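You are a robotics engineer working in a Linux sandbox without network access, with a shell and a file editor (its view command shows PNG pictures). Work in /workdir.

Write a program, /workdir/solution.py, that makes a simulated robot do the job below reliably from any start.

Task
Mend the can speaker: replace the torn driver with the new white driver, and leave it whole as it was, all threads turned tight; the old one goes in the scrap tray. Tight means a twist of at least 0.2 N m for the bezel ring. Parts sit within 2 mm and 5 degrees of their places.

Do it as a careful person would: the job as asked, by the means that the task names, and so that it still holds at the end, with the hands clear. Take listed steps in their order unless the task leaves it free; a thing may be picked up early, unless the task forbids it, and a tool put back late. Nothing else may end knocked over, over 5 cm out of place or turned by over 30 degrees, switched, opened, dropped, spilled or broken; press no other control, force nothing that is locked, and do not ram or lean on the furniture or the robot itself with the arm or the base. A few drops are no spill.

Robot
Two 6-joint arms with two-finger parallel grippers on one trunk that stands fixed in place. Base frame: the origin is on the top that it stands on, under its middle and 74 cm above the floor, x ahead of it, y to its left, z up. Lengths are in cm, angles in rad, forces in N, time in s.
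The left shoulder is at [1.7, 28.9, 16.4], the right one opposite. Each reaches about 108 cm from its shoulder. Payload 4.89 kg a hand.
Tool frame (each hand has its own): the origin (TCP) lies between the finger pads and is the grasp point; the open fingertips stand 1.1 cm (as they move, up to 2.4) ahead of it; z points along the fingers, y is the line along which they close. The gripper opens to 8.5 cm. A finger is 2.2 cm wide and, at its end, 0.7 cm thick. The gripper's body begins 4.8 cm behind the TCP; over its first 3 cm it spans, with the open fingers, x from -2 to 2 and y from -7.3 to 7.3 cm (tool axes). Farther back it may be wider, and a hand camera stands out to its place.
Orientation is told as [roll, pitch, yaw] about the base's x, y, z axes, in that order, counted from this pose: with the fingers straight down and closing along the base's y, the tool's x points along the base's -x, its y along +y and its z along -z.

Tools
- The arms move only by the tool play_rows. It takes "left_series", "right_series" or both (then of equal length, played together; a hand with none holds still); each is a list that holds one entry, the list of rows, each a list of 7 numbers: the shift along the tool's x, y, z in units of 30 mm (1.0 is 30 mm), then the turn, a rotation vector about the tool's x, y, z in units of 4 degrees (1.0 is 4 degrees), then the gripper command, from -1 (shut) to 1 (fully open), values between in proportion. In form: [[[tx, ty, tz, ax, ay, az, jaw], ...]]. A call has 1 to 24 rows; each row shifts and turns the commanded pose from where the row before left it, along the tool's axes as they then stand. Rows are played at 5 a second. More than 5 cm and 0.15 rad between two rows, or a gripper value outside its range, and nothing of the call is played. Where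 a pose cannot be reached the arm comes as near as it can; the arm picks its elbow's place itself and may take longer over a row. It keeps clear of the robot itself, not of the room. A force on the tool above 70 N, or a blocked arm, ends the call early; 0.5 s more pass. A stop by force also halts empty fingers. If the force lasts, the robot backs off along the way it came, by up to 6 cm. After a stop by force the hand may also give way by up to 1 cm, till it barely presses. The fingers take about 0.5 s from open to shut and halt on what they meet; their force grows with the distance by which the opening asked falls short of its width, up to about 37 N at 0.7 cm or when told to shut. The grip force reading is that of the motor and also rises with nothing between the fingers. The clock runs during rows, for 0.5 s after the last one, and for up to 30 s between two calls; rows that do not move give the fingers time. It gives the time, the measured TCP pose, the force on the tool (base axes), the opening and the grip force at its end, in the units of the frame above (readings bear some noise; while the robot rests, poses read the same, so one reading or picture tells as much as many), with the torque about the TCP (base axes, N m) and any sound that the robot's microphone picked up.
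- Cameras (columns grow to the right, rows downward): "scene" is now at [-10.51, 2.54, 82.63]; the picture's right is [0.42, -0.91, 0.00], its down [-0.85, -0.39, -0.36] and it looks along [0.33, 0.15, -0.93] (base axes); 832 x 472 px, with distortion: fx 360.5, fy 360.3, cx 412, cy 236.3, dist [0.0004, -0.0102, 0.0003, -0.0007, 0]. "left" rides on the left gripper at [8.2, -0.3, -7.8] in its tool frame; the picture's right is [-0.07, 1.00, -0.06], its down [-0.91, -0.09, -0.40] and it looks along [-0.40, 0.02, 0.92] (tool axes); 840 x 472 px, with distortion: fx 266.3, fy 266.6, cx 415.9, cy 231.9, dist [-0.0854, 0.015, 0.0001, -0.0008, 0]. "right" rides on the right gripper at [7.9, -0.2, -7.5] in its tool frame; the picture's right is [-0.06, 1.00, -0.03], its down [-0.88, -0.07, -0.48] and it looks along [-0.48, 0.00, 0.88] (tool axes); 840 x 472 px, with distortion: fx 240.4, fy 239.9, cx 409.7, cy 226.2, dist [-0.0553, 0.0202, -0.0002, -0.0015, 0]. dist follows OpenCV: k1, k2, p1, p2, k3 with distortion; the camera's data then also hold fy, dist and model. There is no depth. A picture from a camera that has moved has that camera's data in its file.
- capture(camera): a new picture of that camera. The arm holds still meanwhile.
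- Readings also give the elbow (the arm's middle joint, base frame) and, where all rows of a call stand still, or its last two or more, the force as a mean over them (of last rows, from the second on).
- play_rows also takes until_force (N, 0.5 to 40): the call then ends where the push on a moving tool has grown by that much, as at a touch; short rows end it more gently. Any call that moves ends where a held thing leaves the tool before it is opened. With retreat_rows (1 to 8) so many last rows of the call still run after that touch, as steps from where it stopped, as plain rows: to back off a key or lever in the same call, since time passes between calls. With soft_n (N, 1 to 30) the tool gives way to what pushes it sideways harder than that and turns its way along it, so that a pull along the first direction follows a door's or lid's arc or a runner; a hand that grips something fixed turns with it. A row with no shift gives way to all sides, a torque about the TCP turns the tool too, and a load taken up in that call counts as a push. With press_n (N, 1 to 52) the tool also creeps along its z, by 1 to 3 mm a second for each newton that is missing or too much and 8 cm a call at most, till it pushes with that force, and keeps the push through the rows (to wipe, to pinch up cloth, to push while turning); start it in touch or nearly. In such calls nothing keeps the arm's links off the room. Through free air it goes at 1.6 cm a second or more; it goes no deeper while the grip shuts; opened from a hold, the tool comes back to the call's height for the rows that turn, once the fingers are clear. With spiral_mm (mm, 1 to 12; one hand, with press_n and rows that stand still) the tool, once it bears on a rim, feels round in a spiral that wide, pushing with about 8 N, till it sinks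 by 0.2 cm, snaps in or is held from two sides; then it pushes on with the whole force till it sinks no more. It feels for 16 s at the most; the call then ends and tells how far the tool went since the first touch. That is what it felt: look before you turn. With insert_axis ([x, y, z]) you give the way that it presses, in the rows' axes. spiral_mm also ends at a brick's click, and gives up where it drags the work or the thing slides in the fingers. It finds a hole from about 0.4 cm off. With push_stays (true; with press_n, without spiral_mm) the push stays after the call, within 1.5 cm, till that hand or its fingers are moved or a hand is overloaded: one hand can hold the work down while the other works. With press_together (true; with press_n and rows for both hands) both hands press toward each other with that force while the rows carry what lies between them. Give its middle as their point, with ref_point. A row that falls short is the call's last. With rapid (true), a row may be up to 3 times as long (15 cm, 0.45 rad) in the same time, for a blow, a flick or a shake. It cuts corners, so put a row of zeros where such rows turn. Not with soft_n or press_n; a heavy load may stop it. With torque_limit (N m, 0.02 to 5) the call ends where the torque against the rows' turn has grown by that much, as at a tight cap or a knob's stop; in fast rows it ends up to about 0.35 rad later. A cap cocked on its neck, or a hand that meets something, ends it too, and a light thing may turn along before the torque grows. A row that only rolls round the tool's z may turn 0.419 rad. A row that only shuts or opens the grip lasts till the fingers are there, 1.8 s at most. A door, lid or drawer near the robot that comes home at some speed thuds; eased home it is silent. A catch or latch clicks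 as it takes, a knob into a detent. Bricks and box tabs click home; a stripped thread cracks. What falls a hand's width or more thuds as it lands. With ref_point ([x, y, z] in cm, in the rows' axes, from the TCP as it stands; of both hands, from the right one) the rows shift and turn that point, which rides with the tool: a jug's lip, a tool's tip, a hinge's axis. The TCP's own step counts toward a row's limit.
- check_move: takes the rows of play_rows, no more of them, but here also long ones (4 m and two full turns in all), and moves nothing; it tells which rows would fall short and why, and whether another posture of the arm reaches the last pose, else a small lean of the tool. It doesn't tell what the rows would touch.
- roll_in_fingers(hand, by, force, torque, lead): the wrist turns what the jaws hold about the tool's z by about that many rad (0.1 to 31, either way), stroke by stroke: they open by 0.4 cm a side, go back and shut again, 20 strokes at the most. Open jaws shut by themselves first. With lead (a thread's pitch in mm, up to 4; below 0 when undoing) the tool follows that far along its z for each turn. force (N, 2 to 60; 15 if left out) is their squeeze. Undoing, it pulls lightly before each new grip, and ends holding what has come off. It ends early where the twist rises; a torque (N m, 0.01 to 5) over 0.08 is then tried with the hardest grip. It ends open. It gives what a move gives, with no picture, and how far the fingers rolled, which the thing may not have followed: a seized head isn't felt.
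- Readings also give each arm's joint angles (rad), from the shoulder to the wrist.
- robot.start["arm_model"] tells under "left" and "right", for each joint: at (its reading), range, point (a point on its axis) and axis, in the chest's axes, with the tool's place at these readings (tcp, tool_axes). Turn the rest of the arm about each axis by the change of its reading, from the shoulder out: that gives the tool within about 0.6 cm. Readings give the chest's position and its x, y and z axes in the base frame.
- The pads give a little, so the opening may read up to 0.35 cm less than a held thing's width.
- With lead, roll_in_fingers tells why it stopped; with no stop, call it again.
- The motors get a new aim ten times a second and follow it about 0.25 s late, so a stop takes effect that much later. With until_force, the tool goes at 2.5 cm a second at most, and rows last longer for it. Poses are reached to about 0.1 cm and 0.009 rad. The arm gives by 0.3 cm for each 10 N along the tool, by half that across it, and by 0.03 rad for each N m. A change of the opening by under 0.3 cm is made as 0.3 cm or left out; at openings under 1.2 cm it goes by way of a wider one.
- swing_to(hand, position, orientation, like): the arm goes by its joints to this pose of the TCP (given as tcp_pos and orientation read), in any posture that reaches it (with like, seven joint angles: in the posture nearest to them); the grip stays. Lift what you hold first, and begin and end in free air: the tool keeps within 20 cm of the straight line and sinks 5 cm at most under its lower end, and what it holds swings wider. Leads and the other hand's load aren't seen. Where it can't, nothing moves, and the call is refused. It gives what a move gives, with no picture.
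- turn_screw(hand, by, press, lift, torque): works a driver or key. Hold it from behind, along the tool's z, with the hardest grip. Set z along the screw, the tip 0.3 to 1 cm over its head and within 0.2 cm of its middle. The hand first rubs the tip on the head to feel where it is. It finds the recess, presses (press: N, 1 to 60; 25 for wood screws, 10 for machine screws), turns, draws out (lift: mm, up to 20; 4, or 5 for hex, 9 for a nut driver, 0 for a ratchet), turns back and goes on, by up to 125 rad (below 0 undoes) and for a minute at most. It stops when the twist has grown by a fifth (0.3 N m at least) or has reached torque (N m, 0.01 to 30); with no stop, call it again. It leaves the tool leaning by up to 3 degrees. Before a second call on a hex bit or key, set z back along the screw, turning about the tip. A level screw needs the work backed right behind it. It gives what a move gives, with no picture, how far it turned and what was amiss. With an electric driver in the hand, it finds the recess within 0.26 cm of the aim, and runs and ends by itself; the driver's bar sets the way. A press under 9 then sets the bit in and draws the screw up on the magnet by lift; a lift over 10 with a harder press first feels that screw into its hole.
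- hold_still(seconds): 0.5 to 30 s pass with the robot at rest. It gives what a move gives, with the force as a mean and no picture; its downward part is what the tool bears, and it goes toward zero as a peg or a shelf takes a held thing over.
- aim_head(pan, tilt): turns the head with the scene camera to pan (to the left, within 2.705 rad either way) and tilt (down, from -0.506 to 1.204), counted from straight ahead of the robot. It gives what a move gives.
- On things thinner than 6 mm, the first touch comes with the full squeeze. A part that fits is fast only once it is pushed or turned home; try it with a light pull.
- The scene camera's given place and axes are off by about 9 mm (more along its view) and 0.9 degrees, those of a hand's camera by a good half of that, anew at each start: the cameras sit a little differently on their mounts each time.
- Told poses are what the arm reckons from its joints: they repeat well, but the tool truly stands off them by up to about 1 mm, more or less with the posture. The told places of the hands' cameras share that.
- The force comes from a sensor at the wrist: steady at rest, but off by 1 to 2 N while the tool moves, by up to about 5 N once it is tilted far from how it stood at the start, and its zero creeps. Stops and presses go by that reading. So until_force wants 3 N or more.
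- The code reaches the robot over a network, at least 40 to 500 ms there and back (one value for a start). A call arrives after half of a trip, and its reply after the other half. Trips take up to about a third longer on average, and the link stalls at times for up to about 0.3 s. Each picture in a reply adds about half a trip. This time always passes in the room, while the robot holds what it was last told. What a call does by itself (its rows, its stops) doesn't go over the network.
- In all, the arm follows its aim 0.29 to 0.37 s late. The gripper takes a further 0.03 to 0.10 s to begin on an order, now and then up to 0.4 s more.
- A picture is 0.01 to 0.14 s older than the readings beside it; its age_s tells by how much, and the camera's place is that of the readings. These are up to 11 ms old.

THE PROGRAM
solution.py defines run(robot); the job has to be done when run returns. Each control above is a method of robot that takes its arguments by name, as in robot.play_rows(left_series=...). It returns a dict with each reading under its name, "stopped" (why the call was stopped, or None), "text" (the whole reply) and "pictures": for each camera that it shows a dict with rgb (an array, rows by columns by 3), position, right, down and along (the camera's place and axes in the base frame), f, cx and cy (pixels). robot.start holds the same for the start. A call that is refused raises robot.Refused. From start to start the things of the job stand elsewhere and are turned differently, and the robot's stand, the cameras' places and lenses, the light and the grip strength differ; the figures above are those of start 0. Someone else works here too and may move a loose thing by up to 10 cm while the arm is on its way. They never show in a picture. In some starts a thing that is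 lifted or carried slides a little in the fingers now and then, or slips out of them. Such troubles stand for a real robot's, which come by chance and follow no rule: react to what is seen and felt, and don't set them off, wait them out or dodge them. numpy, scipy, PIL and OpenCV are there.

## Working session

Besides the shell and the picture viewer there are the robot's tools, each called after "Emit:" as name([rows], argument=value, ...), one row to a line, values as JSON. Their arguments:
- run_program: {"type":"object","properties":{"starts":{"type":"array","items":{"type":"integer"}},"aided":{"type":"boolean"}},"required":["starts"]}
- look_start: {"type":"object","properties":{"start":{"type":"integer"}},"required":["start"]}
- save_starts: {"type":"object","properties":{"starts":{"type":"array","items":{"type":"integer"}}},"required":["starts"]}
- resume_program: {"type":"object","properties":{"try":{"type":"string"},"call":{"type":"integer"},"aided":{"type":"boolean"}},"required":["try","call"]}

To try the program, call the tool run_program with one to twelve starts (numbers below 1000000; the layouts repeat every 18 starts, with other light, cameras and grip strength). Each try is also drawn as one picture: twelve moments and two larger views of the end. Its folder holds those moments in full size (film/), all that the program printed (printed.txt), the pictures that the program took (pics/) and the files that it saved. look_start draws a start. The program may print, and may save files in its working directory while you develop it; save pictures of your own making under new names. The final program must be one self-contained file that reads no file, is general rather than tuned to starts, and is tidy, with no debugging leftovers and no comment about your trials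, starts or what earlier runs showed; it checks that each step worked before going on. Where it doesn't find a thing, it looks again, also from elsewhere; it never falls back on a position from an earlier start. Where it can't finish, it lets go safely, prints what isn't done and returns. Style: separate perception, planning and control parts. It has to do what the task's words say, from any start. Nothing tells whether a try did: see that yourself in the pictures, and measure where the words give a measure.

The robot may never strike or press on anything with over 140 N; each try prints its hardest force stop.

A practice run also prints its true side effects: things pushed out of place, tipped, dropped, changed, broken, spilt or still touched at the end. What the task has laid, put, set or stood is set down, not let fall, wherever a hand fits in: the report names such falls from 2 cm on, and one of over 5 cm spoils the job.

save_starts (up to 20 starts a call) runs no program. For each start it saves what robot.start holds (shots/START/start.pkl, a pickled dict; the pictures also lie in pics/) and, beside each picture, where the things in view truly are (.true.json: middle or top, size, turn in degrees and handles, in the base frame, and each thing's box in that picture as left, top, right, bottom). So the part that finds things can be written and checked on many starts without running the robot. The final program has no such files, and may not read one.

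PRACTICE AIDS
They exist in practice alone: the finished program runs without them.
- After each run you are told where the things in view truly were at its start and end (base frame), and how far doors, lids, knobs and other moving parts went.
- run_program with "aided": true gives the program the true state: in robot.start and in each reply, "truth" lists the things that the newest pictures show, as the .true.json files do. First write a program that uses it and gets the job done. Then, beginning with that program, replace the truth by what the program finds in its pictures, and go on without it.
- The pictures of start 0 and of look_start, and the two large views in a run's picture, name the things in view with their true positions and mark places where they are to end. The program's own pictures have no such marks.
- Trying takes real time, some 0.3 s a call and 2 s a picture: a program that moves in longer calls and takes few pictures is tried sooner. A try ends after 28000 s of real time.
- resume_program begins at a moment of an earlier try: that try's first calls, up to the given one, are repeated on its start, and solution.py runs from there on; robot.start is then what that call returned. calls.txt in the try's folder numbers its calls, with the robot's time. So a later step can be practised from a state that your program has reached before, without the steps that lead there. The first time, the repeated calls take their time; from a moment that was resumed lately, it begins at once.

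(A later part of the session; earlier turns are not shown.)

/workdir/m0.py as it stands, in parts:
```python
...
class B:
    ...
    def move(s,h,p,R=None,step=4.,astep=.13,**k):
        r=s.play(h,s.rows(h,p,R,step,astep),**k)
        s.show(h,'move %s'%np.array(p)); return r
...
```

View /workdir/tmp/a.png

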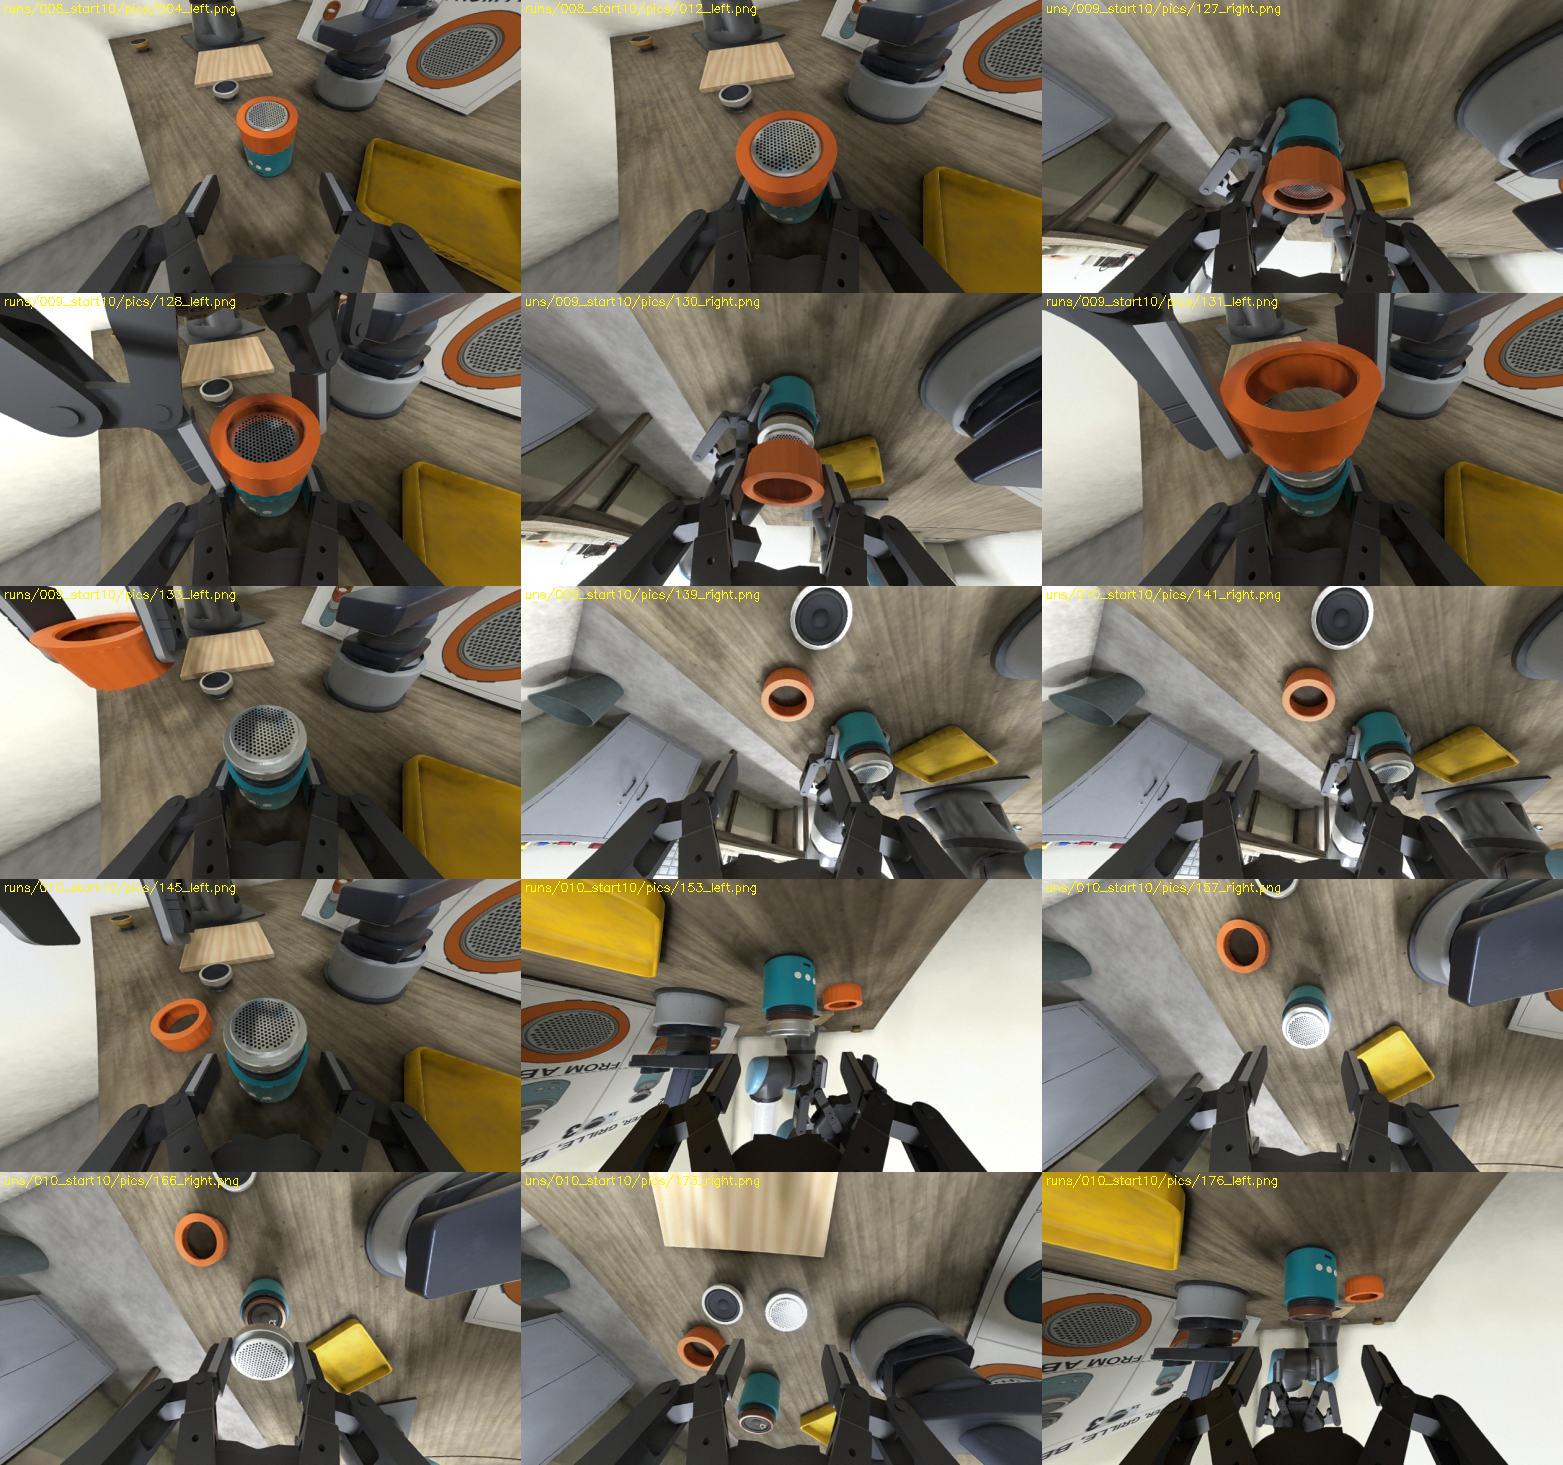

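```bash
mkdir -p /workdir/src; cd /workdir/src; cat > 0_head.py <<'E'
"""Mend the can speaker: swap its torn driver for the white one.

Lengths are in cm, angles in rad, forces in N and torques in N m.  A hand's pose is the array
[x, y, z, yaw, tilt] of its TCP: the fingers always close along a level line, and a positive tilt
leans the hand toward the yaw direction with its camera on the upper side.
"""
from dataclasses import dataclass, field, replace

import cv2
import numpy as np
from scipy.optimize import least_squares
from scipy.spatial import ConvexHull
from scipy.spatial.transform import Rotation

SIDES = ("left", "right")
OTHER = {"left": "right", "right": "left"}
UP = np.array([0.0, 0.0, 1.0])
DEG = np.pi / 180


class Failure(Exception):
    """A step did not work."""


E
cat > 1_robot.py <<'E'
# ======================================================================================
# Model of the robot
# ======================================================================================

FULL_OPENING = 8.5
FINGERS_DOWN = np.diag([-1.0, 1.0, -1.0])
MIRROR = {"left": np.array([1.0, 1.0, 1.0]), "right": np.array([1.0, -1.0, 1.0])}
SHOULDER = np.array([6.0, 42.0, 16.4])
UPPER_ARM, FOREARM, WRIST_OFFSET, WRIST_LINK, HAND_LENGTH = 42.5, 39.2, 13.4, 10.0, 24.2
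JOINT_RANGE = np.array([[-2.8, 2.8], [-1.5, 1.8], [0.3, 2.8], [-1.0, 4.6], [0.3, 2.8], [-2.95, 2.95]])
LINK_RADII = (7.0, 7.0, 7.5, 6.5, 5.3, 5.0, 5.0, 4.6)
LINK_BALLS = (3, 3, 9, 4, 10, 4, 4, 4)
LINK_OF_BALL = np.repeat(np.arange(len(LINK_BALLS)), LINK_BALLS)


def dot(a, b):
    return np.sum(a * b, axis=-1)


def heading(angle):
    """Level unit vectors that point along the given angles."""
    return np.stack([np.cos(angle), np.sin(angle), np.zeros_like(angle, dtype=float)], axis=-1)


def tool_axes(poses):
    """The tool's x, y and z axes as columns, for one pose or many."""
    return Rotation.from_euler("ZY", np.asarray(poses)[..., 3:5]).as_matrix() @ FINGERS_DOWN


def shifted(poses, shift):
    return np.asarray(poses) + np.r_[shift, 0.0, 0.0]


def fingertip_reach(opening):
    """How far the fingertips stand ahead of the TCP; they swing on an arc as the jaws move."""
    swing = 0.6556 - (FULL_OPENING - opening) / 11.43
    return 1.1 + 5.45 * (np.sqrt(1 - swing ** 2) - 0.755)


def joint_angles(side, poses):
    """Elbow-up inverse kinematics; NaN where a pose is out of reach."""
    axes = tool_axes(poses)
    x, z = axes[:, :, 0] * MIRROR[side], axes[:, :, 2] * MIRROR[side]
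    wrist = poses[:, :3] * MIRROR[side] - HAND_LENGTH * z - SHOULDER
    with np.errstate(invalid="ignore"):
        pan = np.arctan2(wrist[:, 1], wrist[:, 0])
        pan += np.arcsin(WRIST_OFFSET / np.hypot(wrist[:, 0], wrist[:, 1]))
        ahead = heading(pan)
        pitch = np.arctan2(-dot(z, ahead), -z[:, 2])
        link = np.cos(pitch)[:, None] * ahead - np.sin(pitch)[:, None] * UP
        end = wrist - WRIST_LINK * link
        out, high = dot(end, ahead), end[:, 2]
        elbow = np.arccos((out ** 2 + high ** 2 - UPPER_ARM ** 2 - FOREARM ** 2) / (2 * UPPER_ARM * FOREARM))
        lift = np.arctan2(out, high) - np.arctan2(FOREARM * np.sin(elbow), UPPER_ARM + FOREARM * np.cos(elbow))
        bend = np.arccos(-dot(z, np.cross(UP, ahead)))
        roll = np.arctan2(dot(x, np.cross(z, link)), -dot(x, link))
    return np.c_[-pan, lift, elbow, lift + elbow - pitch, bend, roll]


def unwound(side, poses):
    """The same poses with the yaw counted as the wrist winds, so that they can be blended."""
    joints = np.nan_to_num(joint_angles(side, poses))
    wound = (joints[:, 5] - joints[:, 0]) * MIRROR[side][1]
    result = poses.copy()
    result[:, 3] += 2 * np.pi * np.round((wound - poses[:, 3]) / (2 * np.pi))
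    return result


def hand_balls(opening):
    """Balls [x, y, z, radius] in the tool frame that cover the gripper and its camera."""
    tip, half = fingertip_reach(opening), opening / 2
    one_side = [[x, half + 0.7, tip - back, 0.7] for back in (0.7, 1.65, 2.6, 3.6) for x in (-0.5, 0.5)]
    one_side += [[0, half + 0.7, tip - 5, 1.5], [0, half + 2.1, tip - 5.4, 1.5],
                 [0, half / 2 + 3.7, tip / 2 - 7, 1.5], [0, half / 7 + 5, tip - 9.9, 1.5],
                 [0, half / 3 + 1.3, -6.4, 2.1], [0, 2.6, -8.8, 2.3],
                 [-4.3, 0.8, -9, 1.45], [-4.3, 0.8, -11, 1.45]]
    middle = [[0, 0, -6.6, 2.1], [0, 0, -10.6, 3.8], [0, 0, -13, 3.9], [8.5, -0.2, -9, 1.9], [5.8, 0, -10.3, 1.2]]
    return np.vstack([one_side, np.array(one_side) * [1, -1, 1, 1], middle])


def arm_balls(side, poses, carried):
    """Centres (pose, ball, xyz) and radii of balls that cover an arm and the balls it carries."""
    joints = joint_angles(side, poses)
    axes = tool_axes(poses)
    ahead = heading(-joints[:, 0])
    inward = np.cross(ahead, UP)

    def pitched(angle):
        return np.sin(angle)[:, None] * ahead + np.cos(angle)[:, None] * UP

    upper = pitched(joints[:, 1])
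    fore = pitched(joints[:, 1] + joints[:, 2])
    link = pitched(joints[:, 1] + joints[:, 2] - joints[:, 3] + np.pi / 2)
    along = axes[:, :, 2] * MIRROR[side]
    shoulder = np.broadcast_to(SHOULDER, ahead.shape)
    elbow = shoulder + 0.7 * inward + UPPER_ARM * upper
    wrist1 = elbow + FOREARM * fore
    wrist2 = wrist1 + 12.7 * inward
    wrist3 = wrist2 + WRIST_LINK * link
    links = [(shoulder - 12 * UP, shoulder + UP),
             (shoulder + 5 * inward, shoulder + 15 * inward),
             (shoulder + 15 * inward - 2.5 * upper, shoulder + 15 * inward + UPPER_ARM * upper),
             (elbow + inward, elbow + 12 * inward),
             (elbow + 3 * fore, wrist1 - 2 * fore),
             (wrist1 - 2 * inward, wrist2 - 3 * inward),
             (wrist2 - 2 * link, wrist3 - 2 * link),
             (wrist3 - 2 * along, wrist3 + 8 * along)]
    centres = [np.linspace(a, b, count, axis=1) * MIRROR[side] for (a, b), count in zip(links, LINK_BALLS)]
    centres.append(poses[:, None, :3] + carried[:, :3] @ axes.transpose(0, 2, 1))
    return np.concatenate(centres, axis=1), np.r_[np.repeat(LINK_RADII, LINK_BALLS), carried[:, 3]]


@dataclass
class Hand:
    """A hand's pose and opening, with balls in its tool frame that cover what it holds."""
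    pose: np.ndarray
    opening: float = FULL_OPENING
    load: np.ndarray = field(default_factory=lambda: np.zeros((0, 4)))

    def balls(self):
        return np.vstack([hand_balls(self.opening), self.load])


def outside(excess):
    """Signed distance from a solid, given the excess over its half size along each axis."""
    return np.linalg.norm(np.maximum(excess, 0), axis=-1) + np.minimum(excess.max(axis=-1), 0)


@dataclass
class Box:
    centre: np.ndarray
    half: np.ndarray
    axes: np.ndarray = field(default_factory=lambda: np.eye(3))

    def distance(self, points):
        return outside(np.abs((points - self.centre) @ self.axes) - self.half)


@dataclass
class Cylinder:
    foot: np.ndarray
    radius: float
    height: float
    axis: np.ndarray = field(default_factory=UP.copy)

    def distance(self, points):
        along = (points - self.foot) @ self.axis
        across = np.linalg.norm(points - self.foot - along[..., None] * self.axis, axis=-1)
        return outside(np.stack([across - self.radius, np.abs(along - self.height / 2) - self.height / 2], -1))


MAST = (Cylinder(np.array([0, 0, -1.0]), 6.5, 2.0),
        Cylinder(np.zeros(3), 5.7, 8.0),
        Box(np.array([-2.0, 0, 9.2]), np.array([10.2, 2.8, 1.5])),
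        Cylinder(np.array([0, 0, 10.0]), 2.5, 75.0, np.array([-0.21, 0, 0.978])))


E
cd /workdir; cat > tmp/feas.py <<'E'
import sys,json,glob,time
exec(open('src/0_head.py').read()+open('src/1_robot.py').read())
import pickle
s=pickle.load(open('shots/0/start.pkl','rb'))
for side in SIDES:
    p=np.r_[s[side+'_tcp_pos'],s[side+'_orientation'][2],0][None]
    print(joint_angles(side,p).round(3),s[side+'_joint angles'])
p=np.array([[18.87,3.29,7.42,1.482,-0.351]]); print(joint_angles('right',p).round(3),[0.901, 0.087, 0.0, 2.417, 2.8, 1.379, -0.553], unwound('right',p))
C,r=arm_balls('right',p,hand_balls(5)); print(C.shape)
E
python3 tmp/feas.py
```

```text
[[0.319 0.165 1.528 1.693 1.571 0.319]] [0.319, 0.164, 0.0, 1.527, 1.693, 1.571, 0.319]
[[-0.287  0.175  1.579  1.754  1.571 -0.289]] [-0.288, 0.175, 0.0, 1.581, 1.756, 1.571, -0.29]
[[ 0.903  0.087  2.418  2.802  1.381 -0.551]] [0.901, 0.087, 0.0, 2.417, 2.8, 1.379, -0.553] [[18.87   3.29   7.42   1.482 -0.351]]
(1, 78, 3)
```

```bash
cd /workdir/src; cat > 4_plan.py <<'E'
# ======================================================================================
# Planning
# ======================================================================================

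ROOM = Box(np.array([9.0, 0.0, 50.0]), np.array([41.0, 56.0, 100.0]))
TRAVEL_GAP = 1.5


@dataclass
class Space:
    """What one hand has to keep clear of."""
    side: str
    table: float
    solids: list
    other: Hand

    def gaps(self, poses, hand):
        """Clearance of the arm from each obstacle (columns) at each pose (rows)."""
        poses = np.atleast_2d(poses)
        joints = joint_angles(self.side, poses)
        valid = np.all((joints > JOINT_RANGE[:, 0]) & (joints < JOINT_RANGE[:, 1]), axis=1)
        result = np.full((len(poses), len(self.solids) + len(MAST) + 4), -np.inf)
        others = arm_balls(OTHER[self.side], self.other.pose[None], self.other.balls())
        for rows in np.array_split(np.flatnonzero(valid), 1 + len(poses) // 200):
            if len(rows) == 0:
                continue
            centres, radii = arm_balls(self.side, poses[rows], hand.balls())
            columns = [solid.distance(centres) for solid in (*self.solids, *MAST)]
            columns += [-ROOM.distance(centres), ball_distance(centres, *others)]
            columns = [column - radii for column in columns]
            moving = slice(LINK_BALLS[0], None)
            columns.append(centres[:, :, 2] - radii - self.table)
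            columns = [column[:, moving].min(axis=1) for column in columns]
            result[rows] = np.stack([*columns, self_gap(centres, radii)], axis=1)
        return result

    def gap(self, poses, hand):
        return self.gaps(poses, hand).min(axis=1)


def ball_distance(points, centres, radii):
    """Distance of points (pose, point, xyz) from the nearest of the balls (pose, ball, xyz)."""
    squared = dot(points, points)[:, :, None] + dot(centres, centres)[:, None, :]
    squared = squared - 2 * points @ centres.transpose(0, 2, 1)
    return (np.sqrt(np.maximum(squared, 0)) - radii).min(axis=2)


def self_gap(centres, radii):
    """Clearance of wrist and hand from the links nearer to the base of the same arm."""
    link = np.r_[LINK_OF_BALL, np.full(len(radii) - len(LINK_OF_BALL), len(LINK_BALLS))]
    pairs = ((link >= 5, link <= 2), (link == len(LINK_BALLS), link == 4))
    return np.min([(ball_distance(centres[:, far], centres[:, near], radii[near]) - radii[far]).min(axis=1)
                   for far, near in pairs], axis=0)


def pose_distance(a, b):
    return np.linalg.norm((np.asarray(a) - b) * [1, 1, 1, 14, 24], axis=-1)


class Router:
    """Finds a clear way of straight legs between two poses of one hand."""

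    def __init__(self, space, hand, goal):
        self.space, self.hand = space, hand
        self.start, self.goal = unwound(space.side, np.array([hand.pose, goal]))
        self.needed = np.minimum(space.gaps([self.start, self.goal], hand).min(axis=0) - 0.1, TRAVEL_GAP)

    def is_clear(self, a, b):
        poses = np.linspace(a, b, 2 + int(pose_distance(a, b) / 0.8))
        jumps = np.abs(np.diff(joint_angles(self.space.side, poses), axis=0))
        return bool(np.all(jumps < 0.2)) and all(np.all(self.space.gaps(some, self.hand) > self.needed)
                                                 for some in (poses[::6], poses))

    def simple_ways(self):
        yield [self.start, self.goal]
        for rise in (0, 2, 4, 7, 11, 16, 22):
            above = np.array([self.start, self.goal])
            above[:, 2] = above[:, 2].max() + rise
            yield [self.start, *above, self.goal]

    def searched_way(self):
        """Grows random trees from both ends until they meet."""
        random = np.random.default_rng(0)
        yaws = (self.start[3], self.goal[3])
        low, high = [2, -35, 8, min(yaws) - 1.5, -0.5], [42, 35, 45, max(yaws) + 1.5, 1.0]
        trees = [[[self.start]], [[self.goal]]]
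        for turn in range(2500):
            aim, reached = random.uniform(low, high), []
            for tree, stride in ((trees[turn % 2], random.uniform(3, 20)), (trees[1 - turn % 2], np.inf)):
                branch = min(tree, key=lambda way: pose_distance(way[-1], aim))
                aim = branch[-1] + (aim - branch[-1]) * min(1, stride / pose_distance(branch[-1], aim))
                if not self.is_clear(branch[-1], aim):
                    break
                tree.append(branch + [aim])
                reached.append(aim)
            if len(reached) == 2:
                return trees[0][-1] + trees[1][-1][-2::-1]
        raise Failure(f"there is no clear way for the {self.space.side} hand")

    def shortened(self, way):
        result, here = [way[0]], 0
        while here < len(way) - 1:
            here = next((to for to in range(len(way) - 1, here + 1, -1) if self.is_clear(way[here], way[to])), here + 1)
            result.append(way[here])
        return result

    def way(self):
        if not np.all(np.isfinite(self.needed)):
            raise Failure(f"a pose is out of the {self.space.side} arm's reach")
        for way in self.simple_ways():
            if all(self.is_clear(a, b) for a, b in zip(way, way[1:])):
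                return way
        return self.shortened(self.searched_way())


E
cat > 5_control.py <<'E'
# ======================================================================================
# Control
# ======================================================================================

class Rig:
    """The robot's motions, touch and cameras."""

    def __init__(self, robot):
        self.robot = robot
        self.readings = dict(robot.start)
        self.asked_opening = {side: min(self.opening(side), FULL_OPENING) for side in SIDES}

    def frame(self, side):
        turn = Rotation.from_euler("xyz", self.readings[f"{side}_orientation"]).as_matrix()
        return np.array(self.readings[f"{side}_tcp_pos"], float), turn @ FINGERS_DOWN

    def pose(self, side):
        point, axes = self.frame(side)
        pose = np.r_[point, np.arctan2(-axes[0, 1], axes[1, 1]), np.arctan2(axes[2, 0], -axes[2, 2])]
        return unwound(side, pose[None])[0]

    def opening(self, side):
        return float(self.readings[f"{side}_gripper_width"])

    def force(self, side):
        return np.array(self.readings[f"{side}_force"], float)

    def twist(self, side):
        return float(self.readings[f"{side}_moment"][2])

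    def picture(self, camera):
        return self.robot.capture(camera=camera)["pictures"][camera]

    def aim_head(self, pan, tilt):
        self.readings.update(self.robot.aim_head(pan=pan, tilt=tilt))

    def play(self, side, rows, **limits):
        """Plays the rows; tells why they were stopped, or None."""
        for some in np.array_split(np.array(rows), (len(rows) + 23) // 24):
            reply = self.robot.play_rows(**{f"{side}_series": [some.tolist()]}, **limits)
            self.readings.update(reply)
            if reply["stopped"]:
                return reply["stopped"]
        return None

    def rows_through(self, side, poses):
        """One row for each pose, beginning where the hand is."""
        point, axes = self.frame(side)
        jaw = 2 * self.asked_opening[side] / FULL_OPENING - 1
        rows = []
        for pose, next_axes in zip(poses, tool_axes(poses)):
            turn = Rotation.from_matrix(axes.T @ next_axes).as_rotvec()
            rows.append([*(pose[:3] - point) @ axes / 3, *turn / (4 * DEG), jaw])
            point, axes = pose[:3], next_axes
        return rows

    def follow(self, side, way, step=3.0, **limits):
        """Goes along straight legs, by the given step a row, and pauses at their corners."""
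        poses = []
        for a, b in zip(way, way[1:]):
            count = int(max(np.linalg.norm(b[:3] - a[:3]) / step, np.linalg.norm(b[3:] - a[3:]) / 0.13)) + 1
            poses += poses[-1:] + list(np.linspace(a, b, count + 1)[1:])
        return self.play(side, self.rows_through(side, poses), **limits)


E
cat > dev_survey.py <<'E'
import pickle
def run(robot):
    rig=Rig(robot)
    print(robot.start['text'][-300:])
    rig.aim_head(0,1.2)
    hands=lambda s:Hand(rig.pose(s))
    for s in SIDES:
        p=rig.pose(s); print(s,p.round(2),joint_angles(s,p[None]).round(2))
        g=p.copy(); g[2]=max(g[2],38)
        print(Space(s,0,[],hands(OTHER[s])).gaps([p,g],hands(s)).round(1))
        rig.follow(s,[p,g])
    order=sorted(SIDES,key=lambda s:-Space(s,0,[],hands(OTHER[s])).gap([30,16*MIRROR[s][1],36,0,.5],hands(s))[0])
    for s in order:
        g=np.array([30,16*MIRROR[s][1],36,0,.5])
        way=Router(Space(s,30,[],hands(OTHER[s])),hands(s),g).way()
        print(s,np.array(way).round(1),rig.follow(s,way,4),rig.pose(s).round(2))
    out={}
    for c in ('scene','left','right'):
        r=robot.capture(camera=c); out[c]=r['truth']
    pickle.dump((out,{k:v for k,v in rig.readings.items() if k!='pictures'}),open('truth.pkl','wb'))
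E
cat 0_head.py 1_robot.py 4_plan.py 5_control.py dev_survey.py > ../solution.py; cd ..; cat > tmp/t.py <<'E'
exec(open('solution.py').read())
import time
for k in list(range(37)):
    s0=pickle.load(open(f'shots/{k}/start.pkl','rb'))
    class R: start=s0
    rig=Rig(R)
    H={s:Hand(rig.pose(s)) for s in SIDES}
    msg=''
    t=time.time()
    for s in SIDES:
        msg+=' %s'%H[s].pose.round(1)
        g=H[s].pose.copy(); g[2]=38
        msg+=' gap %s'%Space(s,0,[],H[OTHER[s]]).gaps([H[s].pose,g],H[s])[:,5].round(1)
        H[s].pose=g
    order=sorted(SIDES,key=lambda s:-Space(s,0,[],H[OTHER[s]]).gaps([30,16*MIRROR[s][1],36,0,.5],H[s])[0,5])
    for s in order:
        g=np.array([30,16*MIRROR[s][1],36,0,.5])
        r=Router(Space(s,30,[],H[OTHER[s]]),H[s],g); way=r.way(); H[s].pose=g
        msg+=' way %d %.1f'%(len(way),r.needed[5])
    print(k,msg,'%.2f'%(time.time()-t))
print(Space('left',0,[],H['right']).gaps(H['left'].pose,H['left']))
E
python3 tmp/t.py
```

```text
0  [54.9 11.8 29.4  0.   0. ] gap [39.9 39.9] [ 63.4 -45.   26.9   0.    0. ] gap [39.9 40. ] way 2 1.5 way 2 1.5 0.03
1  [55.5  7.8 30.5 -0.   0. ] gap [30.5 31.5] [ 60.6 -38.   29.1  -0.   -0. ] gap [31.5 30.5] way 2 1.5 way 2 1.5 0.02
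2  [53.8 28.6 25.7  0.   0. ] gap [26.3 25.7] [ 54.7 -12.4  33.4   0.    0. ] gap [25.7 25.3] way 2 1.5 way 2 1.5 0.02
3  [44.9 45.6 35.7  0.   0. ] gap [27.4 27.7] [47.4  3.4 28.7  0.   0. ] gap [27.7 26.6] way 2 1.5 way 2 1.5 0.02
4  [42.1 65.  29.9  0.   0. ] gap [19.6 19.6] [38.6  4.4 31.2 -0.  -0. ] gap [19.6 19.2] way 2 1.5 way 2 1.5 0.02
5  [50.4 37.6 35.3  0.  -0. ] gap [38.9 38.9] [ 65.4 -28.2  27.2   0.    0. ] gap [38.9 38.9] way 2 1.5 way 2 1.5 0.02
6  [53.5 55.5 35.6  0.   0. ] gap [37.1 37.2] [55.8 -5.2 34.3  0.   0. ] gap [37.2 37.1] way 2 1.5 way 2 1.5 0.02
7  [50.7 35.6 32.1  0.   0. ] gap [21.1 21.2] [47.4 -0.8 34.5  0.   0. ] gap [21.2 21. ] way 2 1.5 way 2 1.5 0.02
8  [48.  40.5 35.8 -0.  -0. ] gap [30.7 31.1] [55.9 -4.6 30.9 -0.   0. ] gap [31.1 30.3] way 2 1.5 way 2 1.5 0.02
9  [46.6 -9.  31.8  0.   0. ] gap [22.  22.2] [ 46.5 -60.6  35.1   0.    0. ] gap [22.2 22.1] way 2 1.5 way 2 1.5 0.03
10  [60.6 41.  32.2  0.  -0. ] gap [34.4 35.4] [55.4 -8.5 27.3  0.   0. ] gap [35.4 34.1] way 2 1.5 way 2 1.5 0.02
11  [38.5 -5.1 30.1  0.   0. ] gap [20.2 20.8] [ 43.6 -51.1  35.6   0.    0. ] gap [20.8 20.7] way 2 1.5 way 2 1.5 0.02
12  [51.1 35.2 32.9 -0.  -0. ] gap [35.4 35.7] [ 53.8 -15.7  33.1   0.    0. ] gap [35.7 35.4] way 2 1.5 way 2 1.5 0.02
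13  [47.5 60.3 35.6  0.   0. ] gap [20.9 20.9] [38.6  3.4 32.6  0.   0. ] gap [20.9 20.8] way 2 1.5 way 2 1.5 0.03
14  [64.1 19.2 29.2  0.   0. ] gap [38.3 38.3] [ 63.8 -35.5  33.4   0.    0. ] gap [38.3 38.3] way 2 1.5 way 2 1.5 0.03
15  [47.3 -3.2 25.9  0.   0. ] gap [26.8 27.3] [ 44.8 -55.5  25.3   0.   -0. ] gap [27.3 27.4] way 2 1.5 way 2 1.5 0.03
16  [53.1 18.1 35.9  0.   0. ] gap [34.7 35.1] [ 52.9 -31.2  26.2  -0.   -0. ] gap [35.1 33.6] way 2 1.5 way 2 1.5 0.02
17  [63.4 34.7 32.7  0.   0. ] gap [34.2 35.1] [ 54.4 -13.7  27.4   0.    0. ] gap [35.1 33.8] way 2 1.5 way 2 1.5 0.03
18  [53.8 16.  30.4  0.   0. ] gap [35.1 35.8] [ 65.1 -32.8  25.7   0.    0. ] gap [35.8 34.9] way 2 1.5 way 2 1.5 0.02
19  [56.9 18.4 35.5 -0.  -0. ] gap [37.6 37.7] [ 49.7 -34.3  35.8   0.    0. ] gap [37.7 37.6] way 2 1.5 way 2 1.5 0.02
20  [61.6 40.9 31.1  0.   0. ] gap [36.8 36.8] [ 55.  -10.9  34.6   0.    0. ] gap [36.8 36.7] way 2 1.5 way 2 1.5 0.03
21  [50.5 48.1 27.5  0.   0. ] gap [34.1 33.9] [56.  -3.  30.3  0.   0. ] gap [33.9 33.8] way 2 1.5 way 2 1.5 0.02
22  [45.1 62.1 27.4 -0.  -0. ] gap [26.6 26.6] [47.4  3.  29.7 -0.   0. ] gap [26.6 26.5] way 2 1.5 way 2 1.5 0.02
23  [58.3 44.8 35.9  0.  -0. ] gap [39.9 39.9] [ 65.3 -28.2  27.2   0.    0. ] gap [39.9 39.9] way 2 1.5 way 2 1.5 0.02
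24  [40.6 45.5 33.2 -0.   0. ] gap [30.1 30.3] [47.4  0.5 33.9  0.   0. ] gap [30.3 30. ] way 2 1.5 way 2 1.5 0.02
25  [58.1 43.6 27.2 -0.   0. ] gap [32.7 32.6] [55.9 -4.3 32.9 -0.   0. ] gap [32.6 32.3] way 2 1.5 way 2 1.5 0.02
26  [57.8 50.8 34.7  0.   0. ] gap [38.5 38.5] [55.6 -7.4 29.4  0.   0. ] gap [38.5 38.5] way 2 1.5 way 2 1.5 0.02
27  [47.  -6.3 24.8 -0.   0. ] gap [23.4 23.5] [ 39.3 -61.   33.3   0.    0. ] gap [23.5 23.5] way 2 1.5 way 2 1.5 0.02
28  [48.2 28.8 33.3  0.   0. ] gap [24.7 25.4] [ 55.1 -10.6  31.5  -0.    0. ] gap [25.4 24.6] way 2 1.5 way 2 1.5 0.02
29  [38.4 -5.6 26.7  0.   0. ] gap [17.9 17.5] [ 39.4 -59.8  27.9   0.    0. ] gap [17.5 17.5] way 2 1.5 way 2 1.5 0.02
30  [56.3 38.  35.6 -0.  -0. ] gap [34.8 35.3] [ 54.9 -11.4  25.8   0.    0. ] gap [35.3 33.7] way 2 1.5 way 2 1.5 0.02
31  [38.8 59.1 35.2  0.  -0. ] gap [18.7 18.8] [38.6  4.4 36.1  0.   0. ] gap [18.8 18.8] way 2 1.5 way 2 1.5 0.02
32  [51.3 22.7 30.9  0.   0. ] gap [30.3 30.5] [ 51.1 -23.2  33.7   0.    0. ] gap [30.5 30.2] way 2 1.5 way 2 1.5 0.02
33  [47.4 -3.3 29.7  0.   0. ] gap [25.9 25.8] [ 42.  -62.2  29.6   0.    0. ] gap [25.8 25.8] way 2 1.5 way 2 1.5 0.02
34  [62.5 18.6 28.8  0.   0. ] gap [39.3 39.3] [ 59.9 -46.9  36.4  -0.   -0. ] gap [39.3 39.4] way 2 1.5 way 2 1.5 0.02
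35  [53.5 39.2 27.5  0.   0. ] gap [38.3 38.1] [ 53.9 -15.6  33.5   0.    0. ] gap [38.1 38.1] way 2 1.5 way 2 1.5 0.02
36  [53.7 16.2 34.1  0.   0. ] gap [33.7 34.2] [ 56.1 -33.1  31.5  -0.   -0. ] gap [34.2 33.7] way 2 1.5 way 2 1.5 0.02
[[17.33377587 15.2890819  17.56836673 17.76179894  2.83905089 16.3
   6.42449925 11.87191401]]
```

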